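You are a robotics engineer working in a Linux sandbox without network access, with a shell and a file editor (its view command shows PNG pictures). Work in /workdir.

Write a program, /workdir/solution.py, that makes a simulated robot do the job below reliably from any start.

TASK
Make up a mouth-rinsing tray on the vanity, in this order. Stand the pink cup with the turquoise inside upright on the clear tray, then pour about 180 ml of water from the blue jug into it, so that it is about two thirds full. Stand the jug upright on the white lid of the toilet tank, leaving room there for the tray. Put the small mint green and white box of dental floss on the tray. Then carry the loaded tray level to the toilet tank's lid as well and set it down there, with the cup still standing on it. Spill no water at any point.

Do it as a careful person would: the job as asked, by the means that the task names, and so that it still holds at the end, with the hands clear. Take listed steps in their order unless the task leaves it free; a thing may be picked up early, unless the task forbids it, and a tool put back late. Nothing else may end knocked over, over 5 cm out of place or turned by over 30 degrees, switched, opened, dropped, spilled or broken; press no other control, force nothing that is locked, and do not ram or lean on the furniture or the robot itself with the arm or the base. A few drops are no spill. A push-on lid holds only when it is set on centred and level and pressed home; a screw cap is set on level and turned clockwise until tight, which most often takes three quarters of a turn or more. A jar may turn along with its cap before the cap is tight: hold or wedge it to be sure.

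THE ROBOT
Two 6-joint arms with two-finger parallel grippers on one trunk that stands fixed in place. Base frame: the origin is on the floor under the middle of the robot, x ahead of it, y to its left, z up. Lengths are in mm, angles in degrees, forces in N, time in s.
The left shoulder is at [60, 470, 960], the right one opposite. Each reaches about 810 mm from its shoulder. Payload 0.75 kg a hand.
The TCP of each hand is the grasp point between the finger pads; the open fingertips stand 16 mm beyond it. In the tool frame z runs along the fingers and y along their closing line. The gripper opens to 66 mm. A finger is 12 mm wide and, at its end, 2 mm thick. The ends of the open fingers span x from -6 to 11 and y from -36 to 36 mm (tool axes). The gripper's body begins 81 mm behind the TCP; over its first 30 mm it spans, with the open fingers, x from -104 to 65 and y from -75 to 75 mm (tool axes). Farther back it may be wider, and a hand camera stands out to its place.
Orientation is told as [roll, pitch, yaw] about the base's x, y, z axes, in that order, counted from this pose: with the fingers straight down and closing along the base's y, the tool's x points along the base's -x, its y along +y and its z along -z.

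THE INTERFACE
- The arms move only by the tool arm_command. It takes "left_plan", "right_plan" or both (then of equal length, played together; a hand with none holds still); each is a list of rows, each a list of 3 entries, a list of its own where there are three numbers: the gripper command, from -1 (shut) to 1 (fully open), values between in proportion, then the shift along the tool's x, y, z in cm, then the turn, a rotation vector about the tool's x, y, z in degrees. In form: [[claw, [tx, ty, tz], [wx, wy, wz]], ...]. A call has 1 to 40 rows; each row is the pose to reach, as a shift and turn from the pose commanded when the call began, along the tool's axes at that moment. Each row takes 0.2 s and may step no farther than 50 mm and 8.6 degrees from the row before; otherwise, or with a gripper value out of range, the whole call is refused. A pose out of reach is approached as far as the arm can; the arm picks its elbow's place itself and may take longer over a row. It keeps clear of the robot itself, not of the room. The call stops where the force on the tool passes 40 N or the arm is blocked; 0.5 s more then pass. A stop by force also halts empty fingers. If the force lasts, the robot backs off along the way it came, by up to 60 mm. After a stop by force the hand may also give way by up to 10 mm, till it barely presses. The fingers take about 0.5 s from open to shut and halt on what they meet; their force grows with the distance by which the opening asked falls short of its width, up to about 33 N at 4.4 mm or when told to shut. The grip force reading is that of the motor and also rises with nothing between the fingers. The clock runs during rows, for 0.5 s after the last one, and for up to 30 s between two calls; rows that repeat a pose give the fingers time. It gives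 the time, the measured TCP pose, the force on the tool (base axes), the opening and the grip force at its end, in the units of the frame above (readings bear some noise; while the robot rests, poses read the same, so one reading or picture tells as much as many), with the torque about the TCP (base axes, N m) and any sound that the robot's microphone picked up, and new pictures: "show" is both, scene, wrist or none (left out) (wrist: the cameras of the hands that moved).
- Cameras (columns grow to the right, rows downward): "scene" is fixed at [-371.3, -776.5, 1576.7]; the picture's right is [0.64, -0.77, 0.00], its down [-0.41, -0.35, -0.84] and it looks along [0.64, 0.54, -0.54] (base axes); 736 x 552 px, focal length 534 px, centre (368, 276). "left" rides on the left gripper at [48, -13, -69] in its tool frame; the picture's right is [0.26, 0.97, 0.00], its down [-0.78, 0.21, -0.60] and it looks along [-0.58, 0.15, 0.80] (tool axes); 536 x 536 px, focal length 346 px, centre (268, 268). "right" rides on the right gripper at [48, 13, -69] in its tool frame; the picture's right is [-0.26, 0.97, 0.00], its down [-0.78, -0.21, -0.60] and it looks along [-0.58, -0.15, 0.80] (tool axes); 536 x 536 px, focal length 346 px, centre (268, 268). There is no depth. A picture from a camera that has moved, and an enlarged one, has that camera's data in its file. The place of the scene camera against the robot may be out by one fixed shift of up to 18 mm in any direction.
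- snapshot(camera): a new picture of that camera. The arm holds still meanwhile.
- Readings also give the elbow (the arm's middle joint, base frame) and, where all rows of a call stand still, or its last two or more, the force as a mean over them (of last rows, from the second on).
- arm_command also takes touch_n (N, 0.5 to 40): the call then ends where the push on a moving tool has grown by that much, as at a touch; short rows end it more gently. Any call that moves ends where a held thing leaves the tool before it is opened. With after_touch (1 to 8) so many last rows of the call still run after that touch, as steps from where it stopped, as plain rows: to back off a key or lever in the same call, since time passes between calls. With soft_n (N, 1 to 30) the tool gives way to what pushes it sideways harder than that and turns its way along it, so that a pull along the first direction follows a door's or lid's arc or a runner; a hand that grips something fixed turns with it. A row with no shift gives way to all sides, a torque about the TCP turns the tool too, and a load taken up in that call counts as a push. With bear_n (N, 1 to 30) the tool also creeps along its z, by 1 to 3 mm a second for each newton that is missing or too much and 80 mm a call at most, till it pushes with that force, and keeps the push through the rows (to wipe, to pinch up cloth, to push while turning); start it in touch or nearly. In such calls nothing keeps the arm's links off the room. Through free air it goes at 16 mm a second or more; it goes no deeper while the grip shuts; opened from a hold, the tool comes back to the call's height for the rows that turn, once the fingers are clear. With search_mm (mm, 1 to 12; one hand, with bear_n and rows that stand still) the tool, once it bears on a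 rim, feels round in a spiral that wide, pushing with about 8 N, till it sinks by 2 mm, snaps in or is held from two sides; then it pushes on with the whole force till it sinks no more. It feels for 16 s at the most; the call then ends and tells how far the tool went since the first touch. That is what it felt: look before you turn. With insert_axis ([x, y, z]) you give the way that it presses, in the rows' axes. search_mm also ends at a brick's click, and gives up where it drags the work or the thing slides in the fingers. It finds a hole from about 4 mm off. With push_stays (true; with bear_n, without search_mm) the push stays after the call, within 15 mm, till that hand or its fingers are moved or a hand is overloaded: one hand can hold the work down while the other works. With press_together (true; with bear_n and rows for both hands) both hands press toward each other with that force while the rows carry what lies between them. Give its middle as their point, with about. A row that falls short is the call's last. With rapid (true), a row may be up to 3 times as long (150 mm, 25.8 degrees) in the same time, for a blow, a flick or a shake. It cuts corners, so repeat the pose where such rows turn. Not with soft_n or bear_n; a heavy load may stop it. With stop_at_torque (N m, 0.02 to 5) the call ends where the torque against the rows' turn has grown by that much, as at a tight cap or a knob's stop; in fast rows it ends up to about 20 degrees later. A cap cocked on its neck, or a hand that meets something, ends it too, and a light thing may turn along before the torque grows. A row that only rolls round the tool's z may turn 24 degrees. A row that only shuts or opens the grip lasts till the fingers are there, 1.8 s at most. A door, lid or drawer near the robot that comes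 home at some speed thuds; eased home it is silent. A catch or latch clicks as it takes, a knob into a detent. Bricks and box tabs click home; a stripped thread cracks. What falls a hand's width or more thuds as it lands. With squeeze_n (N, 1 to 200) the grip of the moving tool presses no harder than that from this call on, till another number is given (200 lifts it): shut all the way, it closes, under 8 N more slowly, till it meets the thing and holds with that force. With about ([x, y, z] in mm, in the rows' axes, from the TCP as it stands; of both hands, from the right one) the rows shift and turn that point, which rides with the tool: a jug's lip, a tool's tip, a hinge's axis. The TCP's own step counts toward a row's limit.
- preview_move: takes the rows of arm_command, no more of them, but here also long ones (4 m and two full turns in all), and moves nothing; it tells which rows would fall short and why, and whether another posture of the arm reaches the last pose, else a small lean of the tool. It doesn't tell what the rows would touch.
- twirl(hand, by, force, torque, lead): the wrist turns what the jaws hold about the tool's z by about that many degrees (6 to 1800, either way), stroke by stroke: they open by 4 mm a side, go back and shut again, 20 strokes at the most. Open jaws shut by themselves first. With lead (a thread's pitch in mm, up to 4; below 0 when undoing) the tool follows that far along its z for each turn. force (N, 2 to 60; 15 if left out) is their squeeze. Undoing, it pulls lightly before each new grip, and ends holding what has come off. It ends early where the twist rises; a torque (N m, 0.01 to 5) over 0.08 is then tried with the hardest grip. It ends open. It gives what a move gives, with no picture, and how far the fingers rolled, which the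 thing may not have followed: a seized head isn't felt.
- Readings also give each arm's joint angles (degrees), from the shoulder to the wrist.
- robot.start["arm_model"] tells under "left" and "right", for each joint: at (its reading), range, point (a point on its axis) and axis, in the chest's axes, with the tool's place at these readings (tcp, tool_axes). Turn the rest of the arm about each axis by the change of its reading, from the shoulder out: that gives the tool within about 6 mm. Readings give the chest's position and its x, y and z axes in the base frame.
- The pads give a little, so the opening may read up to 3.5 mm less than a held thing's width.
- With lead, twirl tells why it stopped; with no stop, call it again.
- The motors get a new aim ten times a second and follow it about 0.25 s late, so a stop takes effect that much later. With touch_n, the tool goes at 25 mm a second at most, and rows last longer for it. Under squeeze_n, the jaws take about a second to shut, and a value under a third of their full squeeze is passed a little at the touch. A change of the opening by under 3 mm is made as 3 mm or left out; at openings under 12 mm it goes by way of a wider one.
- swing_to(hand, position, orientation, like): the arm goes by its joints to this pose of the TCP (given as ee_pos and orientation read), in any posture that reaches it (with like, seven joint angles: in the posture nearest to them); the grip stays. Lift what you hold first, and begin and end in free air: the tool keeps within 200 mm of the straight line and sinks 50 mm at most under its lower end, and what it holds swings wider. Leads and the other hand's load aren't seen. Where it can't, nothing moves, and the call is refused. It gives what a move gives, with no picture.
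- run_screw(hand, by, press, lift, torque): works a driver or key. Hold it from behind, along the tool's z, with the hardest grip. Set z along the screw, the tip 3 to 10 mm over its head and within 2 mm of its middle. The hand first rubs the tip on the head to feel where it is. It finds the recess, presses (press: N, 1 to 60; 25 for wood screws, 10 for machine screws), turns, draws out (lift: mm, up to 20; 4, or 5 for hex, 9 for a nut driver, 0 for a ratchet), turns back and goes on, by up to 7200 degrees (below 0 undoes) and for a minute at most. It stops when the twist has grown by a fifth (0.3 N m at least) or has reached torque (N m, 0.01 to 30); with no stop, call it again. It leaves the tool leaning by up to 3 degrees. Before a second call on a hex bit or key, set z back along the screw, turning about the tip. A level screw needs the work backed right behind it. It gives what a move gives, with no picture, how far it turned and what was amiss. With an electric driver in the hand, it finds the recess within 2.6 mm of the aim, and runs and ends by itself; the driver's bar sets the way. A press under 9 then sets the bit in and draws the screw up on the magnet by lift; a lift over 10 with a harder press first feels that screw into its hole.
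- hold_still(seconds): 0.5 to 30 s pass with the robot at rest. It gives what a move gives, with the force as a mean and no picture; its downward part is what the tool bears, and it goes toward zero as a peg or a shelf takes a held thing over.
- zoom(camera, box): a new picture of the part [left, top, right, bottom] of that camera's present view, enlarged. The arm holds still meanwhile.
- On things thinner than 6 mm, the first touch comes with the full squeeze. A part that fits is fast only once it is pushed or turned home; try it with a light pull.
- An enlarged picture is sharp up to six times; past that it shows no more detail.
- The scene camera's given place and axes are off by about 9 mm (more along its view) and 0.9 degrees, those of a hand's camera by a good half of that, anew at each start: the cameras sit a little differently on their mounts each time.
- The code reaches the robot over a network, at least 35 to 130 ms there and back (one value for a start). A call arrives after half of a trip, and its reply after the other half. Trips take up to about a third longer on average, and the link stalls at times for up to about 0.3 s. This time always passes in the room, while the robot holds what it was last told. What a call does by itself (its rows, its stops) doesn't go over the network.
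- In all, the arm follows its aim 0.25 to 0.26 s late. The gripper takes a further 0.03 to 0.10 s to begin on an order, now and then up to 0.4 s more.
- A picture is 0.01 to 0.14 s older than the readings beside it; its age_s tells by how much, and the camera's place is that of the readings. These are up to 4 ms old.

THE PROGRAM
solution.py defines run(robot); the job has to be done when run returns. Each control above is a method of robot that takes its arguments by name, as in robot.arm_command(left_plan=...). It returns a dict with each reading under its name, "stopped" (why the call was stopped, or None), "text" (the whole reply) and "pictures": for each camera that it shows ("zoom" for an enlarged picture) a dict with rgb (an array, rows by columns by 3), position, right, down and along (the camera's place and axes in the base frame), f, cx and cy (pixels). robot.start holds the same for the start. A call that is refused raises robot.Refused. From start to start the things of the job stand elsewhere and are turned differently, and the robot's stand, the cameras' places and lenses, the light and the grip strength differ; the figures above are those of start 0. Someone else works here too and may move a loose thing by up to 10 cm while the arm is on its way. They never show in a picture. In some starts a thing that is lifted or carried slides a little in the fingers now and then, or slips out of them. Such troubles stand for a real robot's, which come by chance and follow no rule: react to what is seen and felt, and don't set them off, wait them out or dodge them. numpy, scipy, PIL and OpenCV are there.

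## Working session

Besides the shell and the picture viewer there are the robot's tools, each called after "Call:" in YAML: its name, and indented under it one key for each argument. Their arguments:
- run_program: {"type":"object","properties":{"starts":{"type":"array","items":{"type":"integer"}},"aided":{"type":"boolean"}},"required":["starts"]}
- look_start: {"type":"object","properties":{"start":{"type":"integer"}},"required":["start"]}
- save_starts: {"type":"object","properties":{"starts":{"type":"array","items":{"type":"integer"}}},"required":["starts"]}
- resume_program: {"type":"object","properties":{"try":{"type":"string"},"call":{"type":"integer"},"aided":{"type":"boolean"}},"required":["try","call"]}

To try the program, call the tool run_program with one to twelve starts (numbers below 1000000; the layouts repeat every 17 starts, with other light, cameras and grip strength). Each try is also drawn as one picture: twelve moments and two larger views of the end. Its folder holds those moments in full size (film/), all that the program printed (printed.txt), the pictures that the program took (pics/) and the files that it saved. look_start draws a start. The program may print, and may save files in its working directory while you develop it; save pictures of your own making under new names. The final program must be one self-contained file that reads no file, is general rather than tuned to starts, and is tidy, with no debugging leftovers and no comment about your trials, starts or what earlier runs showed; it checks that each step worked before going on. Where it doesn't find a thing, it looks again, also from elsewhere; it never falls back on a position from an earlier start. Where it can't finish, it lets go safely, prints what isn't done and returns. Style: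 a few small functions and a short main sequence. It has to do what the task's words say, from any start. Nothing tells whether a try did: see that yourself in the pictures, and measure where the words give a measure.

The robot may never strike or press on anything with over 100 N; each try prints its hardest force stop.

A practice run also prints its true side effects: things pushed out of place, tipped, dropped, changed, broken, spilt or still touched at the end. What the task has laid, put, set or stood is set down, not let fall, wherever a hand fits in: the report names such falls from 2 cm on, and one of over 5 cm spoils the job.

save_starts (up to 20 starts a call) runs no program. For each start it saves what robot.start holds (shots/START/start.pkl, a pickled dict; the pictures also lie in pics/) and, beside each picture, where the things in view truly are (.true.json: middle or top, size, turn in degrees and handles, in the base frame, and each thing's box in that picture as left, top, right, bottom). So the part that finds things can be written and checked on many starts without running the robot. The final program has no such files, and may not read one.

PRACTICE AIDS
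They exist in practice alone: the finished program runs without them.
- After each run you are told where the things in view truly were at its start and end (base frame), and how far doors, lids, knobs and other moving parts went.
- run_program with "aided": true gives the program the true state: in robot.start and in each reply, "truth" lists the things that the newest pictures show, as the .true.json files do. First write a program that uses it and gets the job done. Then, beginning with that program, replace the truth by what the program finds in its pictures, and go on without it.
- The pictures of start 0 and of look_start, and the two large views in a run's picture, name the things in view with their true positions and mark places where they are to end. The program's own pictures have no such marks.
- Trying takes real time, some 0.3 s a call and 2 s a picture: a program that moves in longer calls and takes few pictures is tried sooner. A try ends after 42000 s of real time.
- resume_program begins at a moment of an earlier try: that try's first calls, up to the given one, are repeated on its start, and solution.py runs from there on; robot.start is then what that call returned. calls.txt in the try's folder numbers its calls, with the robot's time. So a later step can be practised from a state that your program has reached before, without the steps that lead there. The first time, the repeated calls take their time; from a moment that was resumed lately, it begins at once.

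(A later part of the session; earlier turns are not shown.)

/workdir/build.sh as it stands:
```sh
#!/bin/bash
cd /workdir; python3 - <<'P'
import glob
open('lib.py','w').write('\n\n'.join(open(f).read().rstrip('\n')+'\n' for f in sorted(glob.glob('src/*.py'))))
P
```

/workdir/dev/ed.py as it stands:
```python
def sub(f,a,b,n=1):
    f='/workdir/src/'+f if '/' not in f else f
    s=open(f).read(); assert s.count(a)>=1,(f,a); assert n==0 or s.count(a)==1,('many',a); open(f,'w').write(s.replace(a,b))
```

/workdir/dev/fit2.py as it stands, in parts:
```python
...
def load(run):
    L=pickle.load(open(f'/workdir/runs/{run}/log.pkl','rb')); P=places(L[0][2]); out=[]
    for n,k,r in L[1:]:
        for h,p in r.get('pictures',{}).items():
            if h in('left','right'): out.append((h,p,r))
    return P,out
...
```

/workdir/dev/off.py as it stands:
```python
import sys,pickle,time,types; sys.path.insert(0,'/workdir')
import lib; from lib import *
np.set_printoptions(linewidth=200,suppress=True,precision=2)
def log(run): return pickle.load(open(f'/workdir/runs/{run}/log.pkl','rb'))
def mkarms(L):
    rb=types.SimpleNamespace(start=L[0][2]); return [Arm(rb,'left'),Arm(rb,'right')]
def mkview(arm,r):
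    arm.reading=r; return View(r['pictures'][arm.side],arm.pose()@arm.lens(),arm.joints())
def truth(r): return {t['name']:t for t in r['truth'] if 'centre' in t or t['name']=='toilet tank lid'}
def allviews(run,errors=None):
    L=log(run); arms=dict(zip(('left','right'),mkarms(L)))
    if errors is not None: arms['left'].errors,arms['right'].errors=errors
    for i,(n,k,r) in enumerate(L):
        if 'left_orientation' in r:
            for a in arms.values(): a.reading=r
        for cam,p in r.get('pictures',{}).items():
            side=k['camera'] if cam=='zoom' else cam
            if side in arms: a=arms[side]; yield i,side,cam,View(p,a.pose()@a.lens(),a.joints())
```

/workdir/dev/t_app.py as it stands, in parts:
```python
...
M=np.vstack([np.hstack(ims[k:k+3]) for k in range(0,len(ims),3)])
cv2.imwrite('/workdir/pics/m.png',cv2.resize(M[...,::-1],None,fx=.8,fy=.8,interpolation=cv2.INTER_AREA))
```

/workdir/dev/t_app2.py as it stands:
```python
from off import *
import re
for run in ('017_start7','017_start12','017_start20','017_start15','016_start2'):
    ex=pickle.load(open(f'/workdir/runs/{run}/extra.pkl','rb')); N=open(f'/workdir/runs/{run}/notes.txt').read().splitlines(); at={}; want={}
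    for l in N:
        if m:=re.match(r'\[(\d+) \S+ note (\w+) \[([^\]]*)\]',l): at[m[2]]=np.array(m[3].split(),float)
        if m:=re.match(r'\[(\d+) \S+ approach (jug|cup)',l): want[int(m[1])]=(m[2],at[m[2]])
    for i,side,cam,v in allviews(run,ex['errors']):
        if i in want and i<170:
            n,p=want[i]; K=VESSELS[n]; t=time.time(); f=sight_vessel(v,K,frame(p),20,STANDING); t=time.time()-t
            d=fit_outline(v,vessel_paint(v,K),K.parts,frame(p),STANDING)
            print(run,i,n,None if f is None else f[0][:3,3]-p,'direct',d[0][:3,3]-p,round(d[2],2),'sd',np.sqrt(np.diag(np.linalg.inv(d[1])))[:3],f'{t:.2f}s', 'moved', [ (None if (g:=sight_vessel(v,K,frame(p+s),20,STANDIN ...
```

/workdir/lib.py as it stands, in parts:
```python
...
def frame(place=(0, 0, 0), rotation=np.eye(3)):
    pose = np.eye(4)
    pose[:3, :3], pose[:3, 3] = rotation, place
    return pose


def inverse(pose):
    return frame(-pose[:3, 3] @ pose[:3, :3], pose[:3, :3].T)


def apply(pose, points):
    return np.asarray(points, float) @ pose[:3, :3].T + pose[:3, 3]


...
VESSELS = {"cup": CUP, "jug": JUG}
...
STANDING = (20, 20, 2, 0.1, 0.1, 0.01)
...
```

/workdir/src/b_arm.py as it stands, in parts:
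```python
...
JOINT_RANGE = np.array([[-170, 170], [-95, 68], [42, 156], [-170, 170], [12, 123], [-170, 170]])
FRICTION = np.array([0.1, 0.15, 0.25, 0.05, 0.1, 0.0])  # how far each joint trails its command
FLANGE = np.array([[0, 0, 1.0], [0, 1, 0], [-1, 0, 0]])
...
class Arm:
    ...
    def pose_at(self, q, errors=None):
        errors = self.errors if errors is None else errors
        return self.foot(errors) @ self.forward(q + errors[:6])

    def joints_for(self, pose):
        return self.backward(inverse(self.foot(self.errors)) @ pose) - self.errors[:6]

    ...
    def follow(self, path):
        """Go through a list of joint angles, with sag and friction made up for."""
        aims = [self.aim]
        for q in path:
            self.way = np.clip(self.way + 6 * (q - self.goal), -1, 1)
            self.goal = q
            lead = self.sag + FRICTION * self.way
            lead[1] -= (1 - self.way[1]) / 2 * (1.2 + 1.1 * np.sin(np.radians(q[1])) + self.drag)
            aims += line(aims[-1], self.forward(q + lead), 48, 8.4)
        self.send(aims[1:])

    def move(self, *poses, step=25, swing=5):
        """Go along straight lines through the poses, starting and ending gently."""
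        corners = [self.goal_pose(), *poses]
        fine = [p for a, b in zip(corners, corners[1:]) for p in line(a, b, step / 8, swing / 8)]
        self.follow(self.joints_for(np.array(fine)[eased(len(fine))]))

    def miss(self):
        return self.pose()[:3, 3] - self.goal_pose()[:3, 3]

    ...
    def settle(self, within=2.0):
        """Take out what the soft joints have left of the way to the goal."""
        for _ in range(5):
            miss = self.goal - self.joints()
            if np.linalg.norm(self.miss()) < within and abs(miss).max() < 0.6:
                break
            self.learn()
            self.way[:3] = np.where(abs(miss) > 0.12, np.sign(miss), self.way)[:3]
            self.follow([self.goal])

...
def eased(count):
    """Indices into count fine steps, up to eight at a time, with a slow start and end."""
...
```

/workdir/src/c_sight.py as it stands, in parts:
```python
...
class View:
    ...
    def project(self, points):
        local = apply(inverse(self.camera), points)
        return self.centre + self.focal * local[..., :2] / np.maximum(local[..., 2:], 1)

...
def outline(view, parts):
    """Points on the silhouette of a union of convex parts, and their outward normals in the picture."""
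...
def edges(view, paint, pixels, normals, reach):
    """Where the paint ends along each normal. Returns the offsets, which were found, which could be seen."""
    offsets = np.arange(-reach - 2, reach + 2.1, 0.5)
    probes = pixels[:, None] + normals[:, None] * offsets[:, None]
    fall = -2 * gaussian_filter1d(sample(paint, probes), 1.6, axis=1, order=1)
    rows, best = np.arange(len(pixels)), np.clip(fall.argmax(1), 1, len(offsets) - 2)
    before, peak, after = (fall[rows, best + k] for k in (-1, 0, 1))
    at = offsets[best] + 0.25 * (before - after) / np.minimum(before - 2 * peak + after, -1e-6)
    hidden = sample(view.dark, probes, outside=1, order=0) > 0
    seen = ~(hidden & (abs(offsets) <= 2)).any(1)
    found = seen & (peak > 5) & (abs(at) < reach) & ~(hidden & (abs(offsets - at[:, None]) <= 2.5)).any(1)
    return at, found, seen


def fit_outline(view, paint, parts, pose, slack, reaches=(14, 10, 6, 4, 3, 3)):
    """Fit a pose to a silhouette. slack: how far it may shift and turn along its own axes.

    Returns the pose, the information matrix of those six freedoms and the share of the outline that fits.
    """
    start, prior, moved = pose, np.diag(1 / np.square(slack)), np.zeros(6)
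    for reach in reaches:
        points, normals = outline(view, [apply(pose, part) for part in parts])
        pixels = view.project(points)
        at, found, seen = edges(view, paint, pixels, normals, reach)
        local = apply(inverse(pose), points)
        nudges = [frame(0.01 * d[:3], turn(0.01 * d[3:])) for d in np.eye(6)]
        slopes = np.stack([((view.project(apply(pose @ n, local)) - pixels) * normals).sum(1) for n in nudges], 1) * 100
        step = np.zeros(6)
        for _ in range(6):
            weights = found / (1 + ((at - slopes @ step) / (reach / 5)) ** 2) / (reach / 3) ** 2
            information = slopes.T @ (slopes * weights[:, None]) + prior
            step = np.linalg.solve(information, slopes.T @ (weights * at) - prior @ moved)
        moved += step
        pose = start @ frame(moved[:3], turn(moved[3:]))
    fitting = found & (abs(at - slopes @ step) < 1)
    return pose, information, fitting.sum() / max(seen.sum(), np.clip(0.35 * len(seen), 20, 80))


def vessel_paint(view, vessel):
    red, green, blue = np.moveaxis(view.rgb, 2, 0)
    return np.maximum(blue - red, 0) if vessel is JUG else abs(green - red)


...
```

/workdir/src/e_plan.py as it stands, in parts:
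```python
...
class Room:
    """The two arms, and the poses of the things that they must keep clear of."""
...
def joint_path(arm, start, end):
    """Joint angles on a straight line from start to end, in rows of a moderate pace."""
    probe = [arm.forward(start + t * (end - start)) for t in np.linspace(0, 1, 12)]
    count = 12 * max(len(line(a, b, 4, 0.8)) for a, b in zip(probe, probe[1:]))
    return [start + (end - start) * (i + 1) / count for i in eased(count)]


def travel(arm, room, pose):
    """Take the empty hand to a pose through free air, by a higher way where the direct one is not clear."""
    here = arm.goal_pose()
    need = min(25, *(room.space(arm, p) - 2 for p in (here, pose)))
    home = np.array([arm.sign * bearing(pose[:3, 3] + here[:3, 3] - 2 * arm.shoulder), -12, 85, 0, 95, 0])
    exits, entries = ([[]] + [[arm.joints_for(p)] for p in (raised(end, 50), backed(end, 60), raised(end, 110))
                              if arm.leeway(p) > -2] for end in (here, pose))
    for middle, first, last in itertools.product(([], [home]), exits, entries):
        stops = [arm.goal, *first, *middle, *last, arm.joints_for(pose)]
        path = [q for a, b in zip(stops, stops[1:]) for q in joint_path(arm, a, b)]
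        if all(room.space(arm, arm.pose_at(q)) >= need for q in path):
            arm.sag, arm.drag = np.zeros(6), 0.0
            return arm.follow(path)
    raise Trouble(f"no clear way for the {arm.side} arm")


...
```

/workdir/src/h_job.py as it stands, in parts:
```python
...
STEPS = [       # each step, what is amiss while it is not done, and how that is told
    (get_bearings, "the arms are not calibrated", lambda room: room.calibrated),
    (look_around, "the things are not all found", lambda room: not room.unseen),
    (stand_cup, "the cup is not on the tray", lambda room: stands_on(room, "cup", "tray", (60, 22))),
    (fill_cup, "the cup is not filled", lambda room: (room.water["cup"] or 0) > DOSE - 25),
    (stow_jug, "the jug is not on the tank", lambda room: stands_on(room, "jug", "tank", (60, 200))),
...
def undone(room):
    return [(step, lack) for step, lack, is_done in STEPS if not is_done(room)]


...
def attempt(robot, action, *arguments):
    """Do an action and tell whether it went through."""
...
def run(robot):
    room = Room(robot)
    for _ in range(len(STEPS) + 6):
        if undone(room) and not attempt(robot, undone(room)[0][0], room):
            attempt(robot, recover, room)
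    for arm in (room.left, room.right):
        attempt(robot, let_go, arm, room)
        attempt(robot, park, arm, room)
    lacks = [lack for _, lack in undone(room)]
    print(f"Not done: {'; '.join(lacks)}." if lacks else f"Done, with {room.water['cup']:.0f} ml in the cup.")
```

```bash
cd /workdir/dev && python3 - <<'E'
from ed import sub
sub('c_sight.py','''    fitting = found & (abs(at - slopes @ step) < 1)
''','''    tolerance = np.maximum(1, 0.6 * view.focal / np.linalg.norm(points - view.camera[:3, 3], axis=1))
    fitting = found & (abs(at - slopes @ step) < tolerance)
''')
sub('b_arm.py','''FRICTION = ''','''STRETCHED = 58.0
FRICTION = ''')
sub('b_arm.py','''            self.way = np.clip(self.way + 6 * (q - self.goal), -1, 1)
''','''            self.way = np.clip(self.way + 6 * (q - self.goal), -1, 1)
            if q[2] < STRETCHED:
                self.way[1:3] = self.way[1 + abs(q - self.goal)[1:3].argmax()]
''')
sub('b_arm.py','''    def move(self, *poses''','''    def lifted(self, q, shoulder):
        """The posture with the shoulder at another angle, and the hand turned as before."""
        rotation, wrist = self.pose_at(q)[:3, :3], apply(self.pose_at(np.r_[q[0], shoulder, q[2:]]), -200 * Z)
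        return self.joints_for(frame(wrist + 200 * rotation[:, 2], rotation))

    def in_turns(self, path):
        """The path with shoulder and elbow taking turns, by a higher way, where a stretched arm draws in or out.

        Moving against each other there, they would read their friction as a force that stops the arm.
        """
        def strained(row):
            return row[1][2] < STRETCHED and np.prod((row[1] - row[0])[1:3]) < -1e-4

        def ramp(a, b):
            return np.linspace(a, b, 1 + int(np.ceil(abs(b - a))))[1:]

        rows = []
        for is_strained, pairs in itertools.groupby(zip([self.goal, *path], path), strained):
            starts, ends = zip(*pairs)
            first, last, top = starts[0], ends[-1], min(starts[0][1], ends[-1][1])
            if is_strained:
                ends = ([self.lifted(first, angle) for angle in ramp(first[1], top)] + [self.lifted(q, top) for q in ends]
                        + [self.lifted(last, angle) for angle in ramp(top, last[1])])
            rows += ends
        return rows

    def move(self, *poses''')
sub('b_arm.py','''        self.follow(self.joints_for(np.array(fine)[eased(len(fine))]))''','''        self.follow(self.in_turns(self.joints_for(np.array(fine)[eased(len(fine))])))''')
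sub('b_arm.py','''            if np.linalg.norm(self.miss()) < within and abs(miss).max() < 0.6:''','''            if np.linalg.norm(self.miss()) < within and abs(miss).max() < 0.6 or self.goal[2] < STRETCHED:''')
sub('e_plan.py','''        path = [q for a, b in zip(stops, stops[1:]) for q in joint_path(arm, a, b)]''','''        path = arm.in_turns([q for a, b in zip(stops, stops[1:]) for q in joint_path(arm, a, b)])''')
sub('h_job.py','''    room = Room(robot)
    for _ in range(len(STEPS) + 6):
        if undone(room) and not attempt(robot, undone(room)[0][0], room):
            attempt(robot, recover, room)
''','''    room, in_order = Room(robot), True
    for _ in range(len(STEPS) + 12):
        if undone(room):
            in_order = attempt(robot, undone(room)[0][0] if in_order else recover, room)
''')
E
../build.sh; python3 t_app2.py | grep -E "start(7|20) " | cut -c1-200
```

```text
017_start7 52 cup [-0.31  0.53  0.46] direct [-0.31  0.53  0.46] 0.98 sd [0.14 0.12 0.18] 0.01s moved [[-0.0, 1.0], None, None]
017_start7 91 jug None direct [-1.03  0.06  2.35] 0.57 sd [1.04 0.32 0.32] 0.03s moved [None, None, None]
017_start7 101 jug [-1.18 -0.33  2.23] direct [-1.4  -0.38  2.27] 0.56 sd [1.19 0.34 0.31] 0.02s moved [[-1.0, -0.0], None, None]
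017_start7 111 jug [-0.89  0.02  2.63] direct [-1.02  0.    2.66] 0.6 sd [0.92 0.29 0.27] 0.02s moved [[-1.0, 0.0], None, None]
017_start7 151 jug None direct [-0.15  0.58  2.99] 0.59 sd [1.16 0.31 0.28] 0.03s moved [[-1.0, 1.0], None, None]
017_start7 161 jug None direct [-0.11 -0.1   2.04] 0.54 sd [1.35 0.35 0.35] 0.03s moved [[-0.0, -0.0], None, None]
017_start20 52 cup [0.09 0.55 0.48] direct [0.09 0.55 0.48] 0.8 sd [0.16 0.14 0.23] 0.01s moved [[0.0, 1.0], None, None]
017_start20 94 jug [ 0.6  -0.34  0.51] direct [ 0.6  -0.34  0.51] 0.65 sd [0.74 0.16 0.27] 0.02s moved [[0.0, -0.0], None, None]
017_start20 103 jug [ 0.79 -0.24  0.59] direct [ 0.78 -0.24  0.59] 0.64 sd [0.73 0.16 0.26] 0.02s moved [[1.0, -0.0], None, None]
017_start20 112 jug [ 0.48 -0.43  0.68] direct [ 0.48 -0.43  0.68] 0.68 sd [0.72 0.15 0.24] 0.02s moved [[0.0, -0.0], None, None]
017_start20 151 jug [0.99 0.15 0.42] direct [0.99 0.15 0.42] 0.61 sd [0.87 0.15 0.29] 0.02s moved [[1.0, 0.0], None, None]
017_start20 160 jug [ 0.12 -0.15  0.23] direct [ 0.11 -0.15  0.23] 0.65 sd [0.78 0.16 0.25] 0.02s moved [[0.0, -0.0], None, None]
017_start20 169 jug None direct [ 0.26 -0.28  0.76] 0.57 sd [0.94 0.16 0.3 ] 0.04s moved [None, None, None]
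```

```bash
cd /workdir/dev && cat > t_app3.py <<'E'
from off import *
import re
ims=[]
for run,i0 in (('017_start7',91),('017_start20',169)):
    ex=pickle.load(open(f'/workdir/runs/{run}/extra.pkl','rb')); N=open(f'/workdir/runs/{run}/notes.txt').read().splitlines(); at={}; want={}
    for l in N:
        if m:=re.match(r'\[(\d+) \S+ note (\w+) \[([^\]]*)\]',l): at[m[2]]=np.array(m[3].split(),float)
        if m:=re.match(r'\[(\d+) \S+ approach (jug|cup)',l): want[int(m[1])]=(m[2],at[m[2]])
    for i,side,cam,v in allviews(run,ex['errors']):
        if i==i0:
            n,p=want[i]; K=VESSELS[n]; paint=vessel_paint(v,K)
            pose=fit_outline(v,paint,K.parts,frame(p),STANDING)[0]
            P,Nn=outline(v,[apply(pose,q) for q in K.parts]); px=v.project(P); a,f,s=edges(v,paint,px,Nn,3)
            print(len(P),s.sum(),f.sum(),apply(inverse(v.camera),apply(pose,np.vstack(K.parts)))[:,2].min())
            im=v.rgb.clip(0,255).astype(np.uint8).copy()
            for q,aa,ff,ss in zip(px,a,f,s):
                if ss: cv2.circle(im,tuple(q.round().astype(int)),2,(0,255,0) if ff and abs(aa)<1.5 else (255,0,0),-1)
            ims.append(im[:300])
cv2.imwrite('/workdir/pics/m.png',np.hstack(ims)[...,::-1])
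E
python3 t_app3.py
```

```text
345 75 43 63.23479235701549
341 65 46 63.57182737539094
```

View /workdir/pics/m.png

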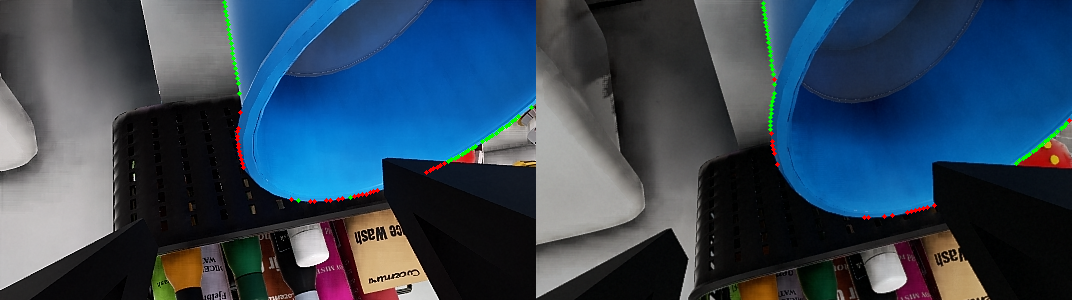

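```bash
cd /workdir/dev && python3 - <<'E'
from ed import sub
sub('c_sight.py','''    seen = ~(hidden & (abs(offsets) <= 2)).any(1)
    found = seen & (peak > 5) & (abs(at) < reach) & ~(hidden & (abs(offsets - at[:, None]) <= 2.5)).any(1)
    return at, found, seen''','''    seen = ~(hidden & ((abs(offsets) <= 2) | (abs(offsets - at[:, None]) <= 2.5))).any(1)
    return at, seen & (peak > 5) & (abs(at) < reach), seen''')
sub('c_sight.py','20, 80))','20, 50))')
sub('c_sight.py','''    tolerance = np.maximum(1, 0.6 * view.focal / np.linalg.norm(points - view.camera[:3, 3], axis=1))
    fitting = found & (abs(at - slopes @ step) < tolerance)
''','''    fitting = found & (abs(at - slopes @ step) < 1)
''')
E
../build.sh; python3 t_app2.py | cut -c1-200 | awk '{print $1,$2,$3,$0}' | sed 's/.*direct/direct/' | cut -c1-140
```

```text
direct [-0.31  0.53  0.46] 0.95 sd [0.14 0.12 0.18] 0.02s moved [[-0.0, 1.0], None, None]
direct [-1.03  0.06  2.35] 0.88 sd [1.04 0.32 0.32] 0.02s moved [[-1.0, 0.0], None, None]
direct [-1.4  -0.38  2.27] 0.9 sd [1.19 0.34 0.31] 0.02s moved [[-1.0, -0.0], None, None]
direct [-1.02  0.    2.66] 0.89 sd [0.92 0.29 0.27] 0.02s moved [[-1.0, 0.0], None, None]
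direct [-0.15  0.58  2.99] 0.87 sd [1.16 0.31 0.28] 0.02s moved [[-0.0, 1.0], None, None]
direct [-0.11 -0.1   2.04] 0.86 sd [1.35 0.35 0.35] 0.02s moved [[-0.0, -0.0], None, None]
direct [-0.39  0.72  0.34] 0.97 sd [0.13 0.15 0.21] 0.02s moved [[-0.0, 1.0], None, None]
direct [ 0.04 -0.64  0.66] 0.97 sd [0.13 0.16 0.1 ] 0.02s moved [[0.0, -1.0], None, None]
direct [-0.52 -0.43  0.93] 0.97 sd [0.13 0.16 0.1 ] 0.02s moved [[-1.0, -0.0], None, None]
direct [-0.2  -0.31  0.99] 0.97 sd [0.13 0.15 0.09] 0.02s moved [[-0.0, -0.0], None, None]
direct [-0.38 -0.44  0.54] 0.98 sd [0.13 0.15 0.1 ] 0.02s moved [[-0.0, -0.0], None, None]
direct [-0.21 -0.35  0.6 ] 0.97 sd [0.13 0.16 0.1 ] 0.02s moved [[-0.0, -0.0], None, None]
direct [0.09 0.55 0.48] 0.92 sd [0.16 0.14 0.23] 0.02s moved [[0.0, 1.0], None, None]
direct [ 0.6  -0.34  0.51] 0.94 sd [0.74 0.16 0.27] 0.03s moved [[0.0, -0.0], None, None]
direct [ 0.78 -0.24  0.59] 0.98 sd [0.73 0.16 0.26] 0.03s moved [[1.0, -0.0], None, None]
direct [ 0.48 -0.43  0.68] 0.98 sd [0.72 0.15 0.24] 0.02s moved [[0.0, -0.0], None, None]
direct [0.99 0.15 0.42] 0.96 sd [0.87 0.15 0.29] 0.02s moved [[1.0, 0.0], None, None]
direct [ 0.11 -0.15  0.23] 0.98 sd [0.78 0.16 0.25] 0.02s moved [[0.0, -0.0], None, None]
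direct [ 0.26 -0.28  0.76] 0.9 sd [0.94 0.16 0.3 ] 0.02s moved [[0.0, -0.0], None, None]
direct [0.02 0.22 0.43] 0.97 sd [0.11 0.13 0.15] 0.02s moved [[0.0, 0.0], None, None]
direct [0.12 0.12 0.37] 0.88 sd [0.19 0.13 0.17] 0.02s moved [[0.0, 0.0], None, None]
direct [-0.28  0.49  0.69] 0.9 sd [0.12 0.14 0.17] 0.02s moved [[-0.0, 0.0], None, None]
direct [0.9  0.26 1.27] 0.9 sd [0.17 0.15 0.11] 0.02s moved [[1.0, 0.0], None, None]
```

Call:
run_program:
  starts: [15,12,20,7,13,22]
  aided: true

```text
start 15: the program crashed; ended at 298 s after 99 calls; force stops 3, the hardest at 40 N; side effects: bath jug is still touched; picture: runs/018_start15/film.png
truly, at the start (base frame, mm): rinsing cup middle [359.0, 142.0, 825.0], turned -86.0 degrees; clear tray top [380.0, 30.0, 783.0], turned 0.0 degrees; bath jug middle [567.0, 46.0, 843.0], turned -94.0 degrees; toilet tank lid top [726.0, -443.0, 720.0], turned -90.0 degrees; dental floss box middle [293.0, 311.0, 798.0], turned 27.0 degrees; clear tray middle [380.0, 30.0, 794.0], turned 0.0 degrees; floss box lid middle [293.0, 311.0, 822.0], turned to -0.0 degrees (shut 0.0, open 140.0)
truly, at the end (base frame, mm): rinsing cup middle [414.0, 34.0, 829.0], turned -70.0 degrees; clear tray top [380.0, 30.0, 783.0], turned 0.0 degrees; bath jug middle [554.0, 62.0, 846.0], turned -99.0 degrees; toilet tank lid top [726.0, -443.0, 720.0], turned -90.0 degrees; dental floss box middle [293.0, 311.0, 798.0], turned 27.0 degrees; clear tray middle [380.0, 30.0, 794.0], turned 0.0 degrees; nail remover bottle cap middle [706.0, 31.0, 906.0], turned -90.0 degrees; nail remover bottle middle [706.0, 31.0, 847.0], turned -90.0 degrees; face wash tube middle [713.0, 92.0, 869.0], turned -98.0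 degrees; tea tree oil bottle cap middle [720.0, -14.0, 924.0], turned -90.0 degrees; tea tree oil bottle middle [720.0, -14.0, 856.0], turned -90.0 degrees; serum bottle middle [737.0, 28.0, 870.0], turned -90.0 degrees; argan oil bottle middle [716.0, -58.0, 872.0], turned -90.0 degrees; argan oil bottle cap middle [716.0, -58.0, 941.0], turned -90.0 degrees; serum bottle cap middle [737.0, 28.0, 947.0], turned -90.0 degrees; toiletry basket middle [749.0, 21.0, 839.0], turned -88.0 degrees
truly, parts that move: floss box lid turns from 0 (shut) to 140 (open) degrees: -0 at the start, -0 to -0 on the way, -0 at the end; body mist can button slides from 0 (shut) to 3 (open) mm: -0 at the start, -0 to -0 on the way, -0 at the end; basin stopper slides from 0 (shut) to 10 (open) mm: 0 at the start, 0 to 0 on the way, 0 at the end; soap dispenser pump slides from 0 (shut) to 14 (open) mm: -0 at the start, -0 to -0 on the way, -0 at the end; basin cold tap turns from 0 (shut) to 80 (open) degrees: 0 at the start, 0 to 0 on the way, 0 at the end; pop-up drain rod slides from 0 (shut) to 30 (open) mm: -0 at the start, -0 to -0 on the way, -0 at the end; basin hot tap turns from 0 (shut) to 80 (open) degrees: 0 at the start, 0 to 0 on the way, 0 at the end
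STOP stopped in row 5 (left hand): the force on the tool passed its limit at 40 N (the readings are from after the stop); the commanded pose is now the measured one
STOP stopped in row 3 (left hand): the force on the tool passed its limit at 40 N (the readings are from after the stop); the commanded pose is now the measured one
STOP stopped in row 3 (left hand): the force on the tool passed its limit at 40 N (the readings are from after the stop); the commanded pose is now the measured one
[97 296s] Trouble: the left arm was stopped: stopped in row 5 (left hand): the force on the tool passed its limit at 40 N (the readings are from after the stop); the commanded pose is now the measured one
[98 297s] Trouble: the left arm was stopped: stopped in row 3 (left hand): the force on the tool passed its limit at 40 N (the readings are from after the stop); the commanded pose is now the measured one
[99 298s] Trouble: the left arm was stopped: stopped in row 3 (left hand): the force on the tool passed its limit at 40 N (the readings are from after the stop); the commanded pose is now the measured one
Traceback (most recent call last):
  File "solution.py", line 4, in run
    def run(robot): wrap.main(robot,limit=3)
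                    ~~~~~~~~~^^^^^^^^^^^^^^^
  File "/workdir/dev/wrap.py", line 45, in main
    try: lib.run(rb)
         ~~~~~~~^^^^
  File "/workdir/runs/018_start15/lib.py", line 1352, in run
    in_order = attempt(robot, undone(room)[0][0] if in_order else recover, room)
  File "/workdir/dev/wrap.py", line 37, in tried
    if fails[0]>=limit: raise SystemError('dev limit')
                        ^^^^^^^^^^^^^^^^^^^^^^^^^^^^^^
SystemError: dev limit

start 12: the program crashed; ended at 297 s after 99 calls; force stops 3, the hardest at 40 N; side effects: bath jug is still touched; bath jug does not stay where it was left; picture: runs/018_start12/film.png
truly, at the start (base frame, mm): rinsing cup middle [310.0, 140.0, 825.0], turned -90.0 degrees; clear tray top [333.0, 20.0, 783.0], turned -180.0 degrees; bath jug middle [550.0, 30.0, 843.0], turned 180.0 degrees; toilet tank lid top [726.0, -443.0, 720.0], turned -90.0 degrees; dental floss box middle [300.0, 325.0, 798.0], turned -62.0 degrees; clear tray middle [333.0, 20.0, 794.0], turned -180.0 degrees; floss box lid middle [300.0, 325.0, 822.0], turned to -0.0 degrees (shut 0.0, open 140.0); argan oil bottle cap middle [716.0, -58.0, 941.0], turned -90.0 degrees
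truly, at the end (base frame, mm): rinsing cup middle [368.0, 23.0, 829.0], turned -77.0 degrees; clear tray top [333.0, 20.0, 783.0], turned -180.0 degrees; bath jug middle [547.0, 26.0, 855.0], turned 178.0 degrees; toilet tank lid top [726.0, -443.0, 720.0], turned -90.0 degrees; clear tray middle [333.0, 20.0, 794.0], turned -180.0 degrees; nail remover bottle cap middle [706.0, 31.0, 906.0], turned -90.0 degrees; tea tree oil bottle cap middle [720.0, -14.0, 924.0], turned -90.0 degrees; argan oil bottle cap middle [716.0, -58.0, 941.0], turned -90.0 degrees; nail remover bottle middle [706.0, 31.0, 847.0], turned -90.0 degrees; argan oil bottle middle [716.0, -58.0, 872.0], turned -90.0 degrees; tea tree oil bottle middle [720.0, -14.0, 856.0], turned -90.0 degrees; serum bottle cap middle [737.0, 29.0, 947.0], turned -90.0 degrees; serum bottle middle [737.0, 29.0, 870.0], turned -90.0 degrees; face wash tube middle [713.0, 92.0, 869.0], turned -98.0 degrees; aloe gel bottle middle [752.0, -69.0, 880.0], turned -90.0 degrees; aloe gel bottle cap middle [752.0, -69.0, 967.0], turned -90.0 degrees
truly, parts that move: floss box lid turns from 0 (shut) to 140 (open) degrees: -0 at the start, -0 to -0 on the way, -0 at the end; body mist can button slides from 0 (shut) to 3 (open) mm: -0 at the start, -0 to -0 on the way, -0 at the end; basin stopper slides from 0 (shut) to 10 (open) mm: 0 at the start, 0 to 0 on the way, 0 at the end; basin cold tap turns from 0 (shut) to 80 (open) degrees: 0 at the start, 0 to 0 on the way, 0 at the end; soap dispenser pump slides from 0 (shut) to 14 (open) mm: -0 at the start, -0 to -0 on the way, -0 at the end; pop-up drain rod slides from 0 (shut) to 30 (open) mm: -0 at the start, -0 to -0 on the way, -0 at the end; basin hot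 tap turns from 0 (shut) to 80 (open) degrees: 0 at the start, 0 to 0 on the way, 0 at the end; flush lever turns from 0 (shut) to 35 (open) degrees: -0 at the start, -0 to -0 on the way, -0 at the end
STOP stopped in row 5 (right hand): the force on the tool passed its limit at 40 N (the readings are from after the stop); the commanded pose is now the measured one
STOP stopped in row 3 (right hand): the force on the tool passed its limit at 40 N (the readings are from after the stop); the commanded pose is now the measured one
STOP stopped in row 3 (right hand): the force on the tool passed its limit at 40 N (the readings are from after the stop); the commanded pose is now the measured one
[97 295s] Trouble: the right arm was stopped: stopped in row 5 (right hand): the force on the tool passed its limit at 40 N (the readings are from after the stop); the commanded pose is now the measured one
[98 296s] Trouble: the right arm was stopped: stopped in row 3 (right hand): the force on the tool passed its limit at 40 N (the readings are from after the stop); the commanded pose is now the measured one
[99 297s] Trouble: the right arm was stopped: stopped in row 3 (right hand): the force on the tool passed its limit at 40 N (the readings are from after the stop); the commanded pose is now the measured one
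Traceback (most recent call last):
  File "solution.py", line 4, in run
    def run(robot): wrap.main(robot,limit=3)
                    ~~~~~~~~~^^^^^^^^^^^^^^^
  File "/workdir/dev/wrap.py", line 45, in main
    try: lib.run(rb)
         ~~~~~~~^^^^
  File "/workdir/runs/018_start12/lib.py", line 1352, in run
    in_order = attempt(robot, undone(room)[0][0] if in_order else recover, room)
  File "/workdir/dev/wrap.py", line 37, in tried
    if fails[0]>=limit: raise SystemError('dev limit')
                        ^^^^^^^^^^^^^^^^^^^^^^^^^^^^^^
SystemError: dev limit

start 20: the program crashed; ended at 932 s after 301 calls; force stops 0; side effects: none; picture: runs/018_start20/film.png
truly, at the start (base frame, mm): rinsing cup middle [271.0, 178.0, 825.0], turned -5.0 degrees; clear tray top [296.0, -46.0, 783.0], turned -179.0 degrees; bath jug middle [500.0, -20.0, 843.0], turned 180.0 degrees; toilet tank lid top [676.0, -493.0, 720.0], turned -90.0 degrees; dental floss box middle [353.0, 105.0, 798.0], turned -122.0 degrees; clear tray middle [296.0, -46.0, 794.0], turned -179.0 degrees; floss box lid middle [353.0, 105.0, 822.0], turned to -0.0 degrees (shut 0.0, open 140.0); argan oil bottle cap middle [666.0, -108.0, 941.0], turned -90.0 degrees; tea tree oil bottle cap middle [670.0, -64.0, 924.0], turned -90.0 degrees; nail remover bottle cap middle [656.0, -19.0, 906.0], turned -90.0 degrees; aloe gel bottle cap middle [702.0, -119.0, 967.0], turned -90.0 degrees; argan oil bottle middle [666.0, -108.0, 872.0], turned -90.0 degrees; serum bottle cap middle [687.0, -22.0, 947.0], turned -90.0 degrees; face wash tube middle [663.0, 42.0, 869.0], turned -98.0 degrees; nail remover bottle middle [656.0, -19.0, 847.0], turned -90.0 degrees; body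 mist can cap middle [726.0, 55.0, 1011.0], turned -110.0 degrees
truly, at the end (base frame, mm): rinsing cup middle [329.0, -41.0, 829.0], turned 109.0 degrees; clear tray top [296.0, -46.0, 783.0], turned -179.0 degrees; bath jug middle [643.0, -640.0, 782.0], turned 95.0 degrees; toilet tank lid top [676.0, -493.0, 720.0], turned -90.0 degrees; dental floss box middle [235.0, -51.0, 802.0], turned 90.0 degrees; clear tray middle [296.0, -46.0, 794.0], turned -179.0 degrees
truly, parts that move: floss box lid turns from 0 (shut) to 140 (open) degrees: -0 at the start, -0 to -0 on the way, -0 at the end; body mist can button slides from 0 (shut) to 3 (open) mm: -0 at the start, -0 to -0 on the way, -0 at the end; basin cold tap turns from 0 (shut) to 80 (open) degrees: 0 at the start, 0 to 0 on the way, 0 at the end; basin stopper slides from 0 (shut) to 10 (open) mm: 0 at the start, 0 to 0 on the way, 0 at the end; soap dispenser pump slides from 0 (shut) to 14 (open) mm: -0 at the start, -0 to -0 on the way, -0 at the end; pop-up drain rod slides from 0 (shut) to 30 (open) mm: -0 at the start, -0 to -0 on the way, -0 at the end; basin hot tap turns from 0 (shut) to 80 (open) degrees: 0 at the start, 0 to 0 on the way, 0 at the end; flush lever turns from 0 (shut) to 35 (open) degrees: -0 at the start, -0 to -0 on the way, -0 at the end
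[223 680s] Trouble: the tray is not where it was seen
[264 812s] Trouble: no way to carry the cup
[301 932s] Trouble: no way to take the cup
Traceback (most recent call last):
  File "solution.py", line 4, in run
    def run(robot): wrap.main(robot,limit=3)
                    ~~~~~~~~~^^^^^^^^^^^^^^^
  File "/workdir/dev/wrap.py", line 45, in main
    try: lib.run(rb)
         ~~~~~~~^^^^
  File "/workdir/runs/018_start20/lib.py", line 1352, in run
    in_order = attempt(robot, undone(room)[0][0] if in_order else recover, room)
  File "/workdir/dev/wrap.py", line 37, in tried
    if fails[0]>=limit: raise SystemError('dev limit')
                        ^^^^^^^^^^^^^^^^^^^^^^^^^^^^^^
SystemError: dev limit

start 7: the program crashed; ended at 750 s after 238 calls; force stops 0; side effects: pink cup tipped; bath jug was dropped, not set down; picture: runs/018_start7/film.png
truly, at the start (base frame, mm): rinsing cup middle [260.0, 140.0, 825.0], turned -90.0 degrees; clear tray top [330.0, 30.0, 783.0], turned 0.0 degrees; bath jug middle [500.0, 30.0, 843.0], turned 180.0 degrees; toilet tank lid top [676.0, -443.0, 720.0], turned -90.0 degrees; dental floss box middle [300.0, 210.0, 798.0], turned 177.0 degrees; clear tray middle [330.0, 30.0, 794.0], turned 0.0 degrees; floss box lid middle [300.0, 210.0, 822.0], turned to -0.0 degrees (shut 0.0, open 140.0); argan oil bottle cap middle [666.0, -58.0, 941.0], turned -90.0 degrees; aloe gel bottle cap middle [702.0, -69.0, 967.0], turned -90.0 degrees; tea tree oil bottle cap middle [670.0, -14.0, 924.0], turned -90.0 degrees; nail remover bottle cap middle [656.0, 31.0, 906.0], turned -90.0 degrees; argan oil bottle middle [666.0, -58.0, 872.0], turned -90.0 degrees; serum bottle cap middle [687.0, 29.0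, 947.0], turned -90.0 degrees; face wash tube middle [663.0, 92.0, 869.0], turned -98.0 degrees; aloe gel bottle middle [702.0, -69.0, 880.0], turned -90.0 degrees; micellar water bottle cap middle [735.0, -44.0, 975.0], turned -90.0 degrees
truly, at the end (base frame, mm): rinsing cup middle [286.0, 4.0, 827.0], turned 110.0 degrees; clear tray top [342.0, 8.0, 783.0], turned -5.0 degrees; bath jug middle [392.0, -14.0, 847.0], turned -85.0 degrees; toilet tank lid top [676.0, -443.0, 720.0], turned -90.0 degrees; dental floss box middle [300.0, 210.0, 798.0], turned 177.0 degrees; clear tray middle [342.0, 8.0, 794.0], turned -5.0 degrees; floss box lid middle [300.0, 210.0, 822.0], turned to -0.0 degrees (shut 0.0, open 140.0); nail remover bottle cap middle [656.0, 31.0, 906.0], turned -90.0 degrees; face wash tube middle [663.0, 92.0, 869.0], turned -98.0 degrees; nail remover bottle middle [656.0, 31.0, 847.0], turned -90.0 degrees; serum bottle cap middle [687.0, 29.0, 947.0], turned -90.0 degrees; tea tree oil bottle cap middle [670.0, -14.0, 924.0], turned -90.0 degrees; serum bottle middle [687.0, 29.0, 870.0], turned -90.0 degrees; argan oil bottle cap middle [666.0, -58.0, 941.0], turned -90.0 degrees; tea tree oil bottle middle [670.0, -14.0, 856.0], turned -90.0 degrees; body mist can middle [726.0, 105.0, 893.0], turned -110.0 degrees
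truly, parts that move: floss box lid turns from 0 (shut) to 140 (open) degrees: -0 at the start, -0 to -0 on the way, -0 at the end; body mist can button slides from 0 (shut) to 3 (open) mm: -0 at the start, -0 to -0 on the way, -0 at the end; basin cold tap turns from 0 (shut) to 80 (open) degrees: 0 at the start, 0 to 0 on the way, 0 at the end; soap dispenser pump slides from 0 (shut) to 14 (open) mm: -0 at the start, -0 to -0 on the way, -0 at the end; basin stopper slides from 0 (shut) to 10 (open) mm: 0 at the start, 0 to 0 on the way, 0 at the end; flush lever turns from 0 (shut) to 35 (open) degrees: -0 at the start, -0 to -0 on the way, -0 at the end; face wash tube flip lid turns from 0 (shut) to 150 (open) degrees: -0 at the start, -0 to -0 on the way, -0 at the end; basin hot tap turns from 0 (shut) to 80 (open) degrees: 0 at the start, 0 to 0 on the way, 0 at the end
STOP stopped in row 6 (right hand): the held thing left the tool; the commanded pose is now the measured one
[112 334s] Trouble: the jug is not in the fingers
[183 563s] Trouble: the cup is not to be seen
[238 750s] Trouble: the cup is not to be seen
Traceback (most recent call last):
  File "solution.py", line 4, in run
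    def run(robot): wrap.main(robot,limit=3)
                    ~~~~~~~~~^^^^^^^^^^^^^^^
  File "/workdir/dev/wrap.py", line 45, in main
    try: lib.run(rb)
         ~~~~~~~^^^^
  File "/workdir/runs/018_start7/lib.py", line 1352, in run
    in_order = attempt(robot, undone(room)[0][0] if in_order else recover, room)
  File "/workdir/dev/wrap.py", line 37, in tried
    if fails[0]>=limit: raise SystemError('dev limit')
                        ^^^^^^^^^^^^^^^^^^^^^^^^^^^^^^
SystemError: dev limit

start 13: the program crashed; ended at 297 s after 101 calls; force stops 3, the hardest at 40 N; side effects: bath jug is still touched; picture: runs/018_start13/film.png
truly, at the start (base frame, mm): rinsing cup middle [302.0, 116.0, 825.0], turned -174.0 degrees; clear tray top [380.0, -20.0, 783.0], turned 0.0 degrees; bath jug middle [550.0, -20.0, 843.0], turned 180.0 degrees; toilet tank lid top [726.0, -493.0, 720.0], turned -90.0 degrees; dental floss box middle [280.0, 311.0, 798.0], turned 17.0 degrees; clear tray middle [380.0, -20.0, 794.0], turned 0.0 degrees; floss box lid middle [280.0, 311.0, 822.0], turned to -0.0 degrees (shut 0.0, open 140.0); argan oil bottle cap middle [716.0, -108.0, 941.0], turned -90.0 degrees
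truly, at the end (base frame, mm): rinsing cup middle [416.0, -16.0, 829.0], turned -135.0 degrees; clear tray top [380.0, -20.0, 783.0], turned 0.0 degrees; bath jug middle [549.0, -22.0, 844.0], turned 172.0 degrees; clear tray middle [380.0, -20.0, 794.0], turned 0.0 degrees; argan oil bottle middle [716.0, -108.0, 872.0], turned -90.0 degrees; tea tree oil bottle cap middle [720.0, -64.0, 924.0], turned -90.0 degrees; tea tree oil bottle middle [720.0, -64.0, 856.0], turned -90.0 degrees; toiletry basket middle [749.0, -29.0, 839.0], turned -88.0 degrees; hair oil bottle middle [783.0, -40.0, 894.0], turned -105.0 degrees; micellar water bottle middle [785.0, -94.0, 880.0], turned -90.0 degrees; micellar water bottle cap middle [785.0, -94.0, 975.0], turned -90.0 degrees
truly, parts that move: floss box lid turns from 0 (shut) to 140 (open) degrees: -0 at the start, -0 to -0 on the way, -0 at the end; body mist can button slides from 0 (shut) to 3 (open) mm: -0 at the start, -0 to -0 on the way, -0 at the end; basin cold tap turns from 0 (shut) to 80 (open) degrees: 0 at the start, 0 to 0 on the way, 0 at the end; soap dispenser pump slides from 0 (shut) to 14 (open) mm: -0 at the start, -0 to -0 on the way, -0 at the end; basin stopper slides from 0 (shut) to 10 (open) mm: 0 at the start, 0 to 0 on the way, 0 at the end; pop-up drain rod slides from 0 (shut) to 30 (open) mm: -0 at the start, -0 to -0 on the way, -0 at the end; basin hot tap turns from 0 (shut) to 80 (open) degrees: 0 at the start, 0 to 0 on the way, 0 at the end; flush lever turns from 0 (shut) to 35 (open) degrees: -0 at the start, -0 to -0 on the way, -0 at the end
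STOP stopped in row 4 (right hand): the force on the tool passed its limit at 40 N (the readings are from after the stop); the commanded pose is now the measured one
STOP stopped in row 7 (right hand): the force on the tool passed its limit at 40 N (the readings are from after the stop); the commanded pose is now the measured one
STOP stopped in row 4 (right hand): the force on the tool passed its limit at 40 N (the readings are from after the stop); the commanded pose is now the measured one
[99 294s] Trouble: the right arm was stopped: stopped in row 4 (right hand): the force on the tool passed its limit at 40 N (the readings are from after the stop); the commanded pose is now the measured one
[100 296s] Trouble: the right arm was stopped: stopped in row 7 (right hand): the force on the tool passed its limit at 40 N (the readings are from after the stop); the commanded pose is now the measured one
[101 297s] Trouble: the right arm was stopped: stopped in row 4 (right hand): the force on the tool passed its limit at 40 N (the readings are from after the stop); the commanded pose is now the measured one
Traceback (most recent call last):
  File "solution.py", line 4, in run
    def run(robot): wrap.main(robot,limit=3)
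                    ~~~~~~~~~^^^^^^^^^^^^^^^
  File "/workdir/dev/wrap.py", line 45, in main
    try: lib.run(rb)
         ~~~~~~~^^^^
  File "/workdir/runs/018_start13/lib.py", line 1352, in run
    in_order = attempt(robot, undone(room)[0][0] if in_order else recover, room)
  File "/workdir/dev/wrap.py", line 37, in tried
    if fails[0]>=limit: raise SystemError('dev limit')
                        ^^^^^^^^^^^^^^^^^^^^^^^^^^^^^^
SystemError: dev limit

start 22: the program ran to its end; ended at 710 s after 255 calls; force stops 0; side effects: none; picture: runs/018_start22/film.png
truly, at the start (base frame, mm): rinsing cup middle [301.0, 124.0, 825.0], turned -164.0 degrees; clear tray top [330.0, -20.0, 783.0], turned 0.0 degrees; bath jug middle [500.0, -20.0, 843.0], turned 180.0 degrees; toilet tank lid top [676.0, -493.0, 720.0], turned -90.0 degrees; dental floss box middle [234.0, 279.0, 798.0], turned 107.0 degrees; clear tray middle [330.0, -20.0, 794.0], turned 0.0 degrees; floss box lid middle [234.0, 279.0, 822.0], turned to -0.0 degrees (shut 0.0, open 140.0); argan oil bottle cap middle [666.0, -108.0, 941.0], turned -90.0 degrees; aloe gel bottle cap middle [702.0, -119.0, 967.0], turned -90.0 degrees; tea tree oil bottle cap middle [670.0, -64.0, 924.0], turned -90.0 degrees; argan oil bottle middle [666.0, -108.0, 872.0], turned -90.0 degrees; nail remover bottle cap middle [656.0, -19.0, 906.0], turned -90.0 degrees; serum bottle cap middle [687.0, -21.0, 947.0], turned -90.0 degrees; micellar water bottle cap middle [735.0, -94.0, 975.0], turned -90.0 degrees; aloe gel bottle middle [702.0, -119.0, 880.0], turned -90.0 degrees; tea tree oil bottle middle [670.0, -64.0, 856.0], turned -90.0 degrees
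truly, at the end (base frame, mm): rinsing cup middle [661.0, -491.0, 769.0], turned 126.0 degrees; clear tray top [650.0, -450.0, 723.0], turned -89.0 degrees; bath jug middle [645.0, -645.0, 782.0], turned 95.0 degrees; toilet tank lid top [676.0, -493.0, 720.0], turned -90.0 degrees; dental floss box middle [649.0, -393.0, 742.0], turned 2.0 degrees; clear tray middle [650.0, -450.0, 734.0], turned -89.0 degrees
truly, parts that move: floss box lid turns from 0 (shut) to 140 (open) degrees: -0 at the start, -0 to -0 on the way, -0 at the end; body mist can button slides from 0 (shut) to 3 (open) mm: -0 at the start, -0 to -0 on the way, -0 at the end; basin cold tap turns from 0 (shut) to 80 (open) degrees: 0 at the start, 0 to 0 on the way, 0 at the end; soap dispenser pump slides from 0 (shut) to 14 (open) mm: -0 at the start, -0 to -0 on the way, -0 at the end; basin hot tap turns from 0 (shut) to 80 (open) degrees: 0 at the start, 0 to 0 on the way, 0 at the end; basin stopper slides from 0 (shut) to 10 (open) mm: 0 at the start, 0 to 0 on the way, 0 at the end; flush lever turns from 0 (shut) to 35 (open) degrees: -0 at the start, -0 to -0 on the way, -0 at the end
STOP stopped in row 8 (right hand): the held thing left the tool; the commanded pose is now the measured one
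[180 492s] Trouble: the right arm was stopped: stopped in row 8 (right hand): the held thing left the tool; the commanded pose is now the measured one
[255 710s] Done, with 171 ml in the cup.
```

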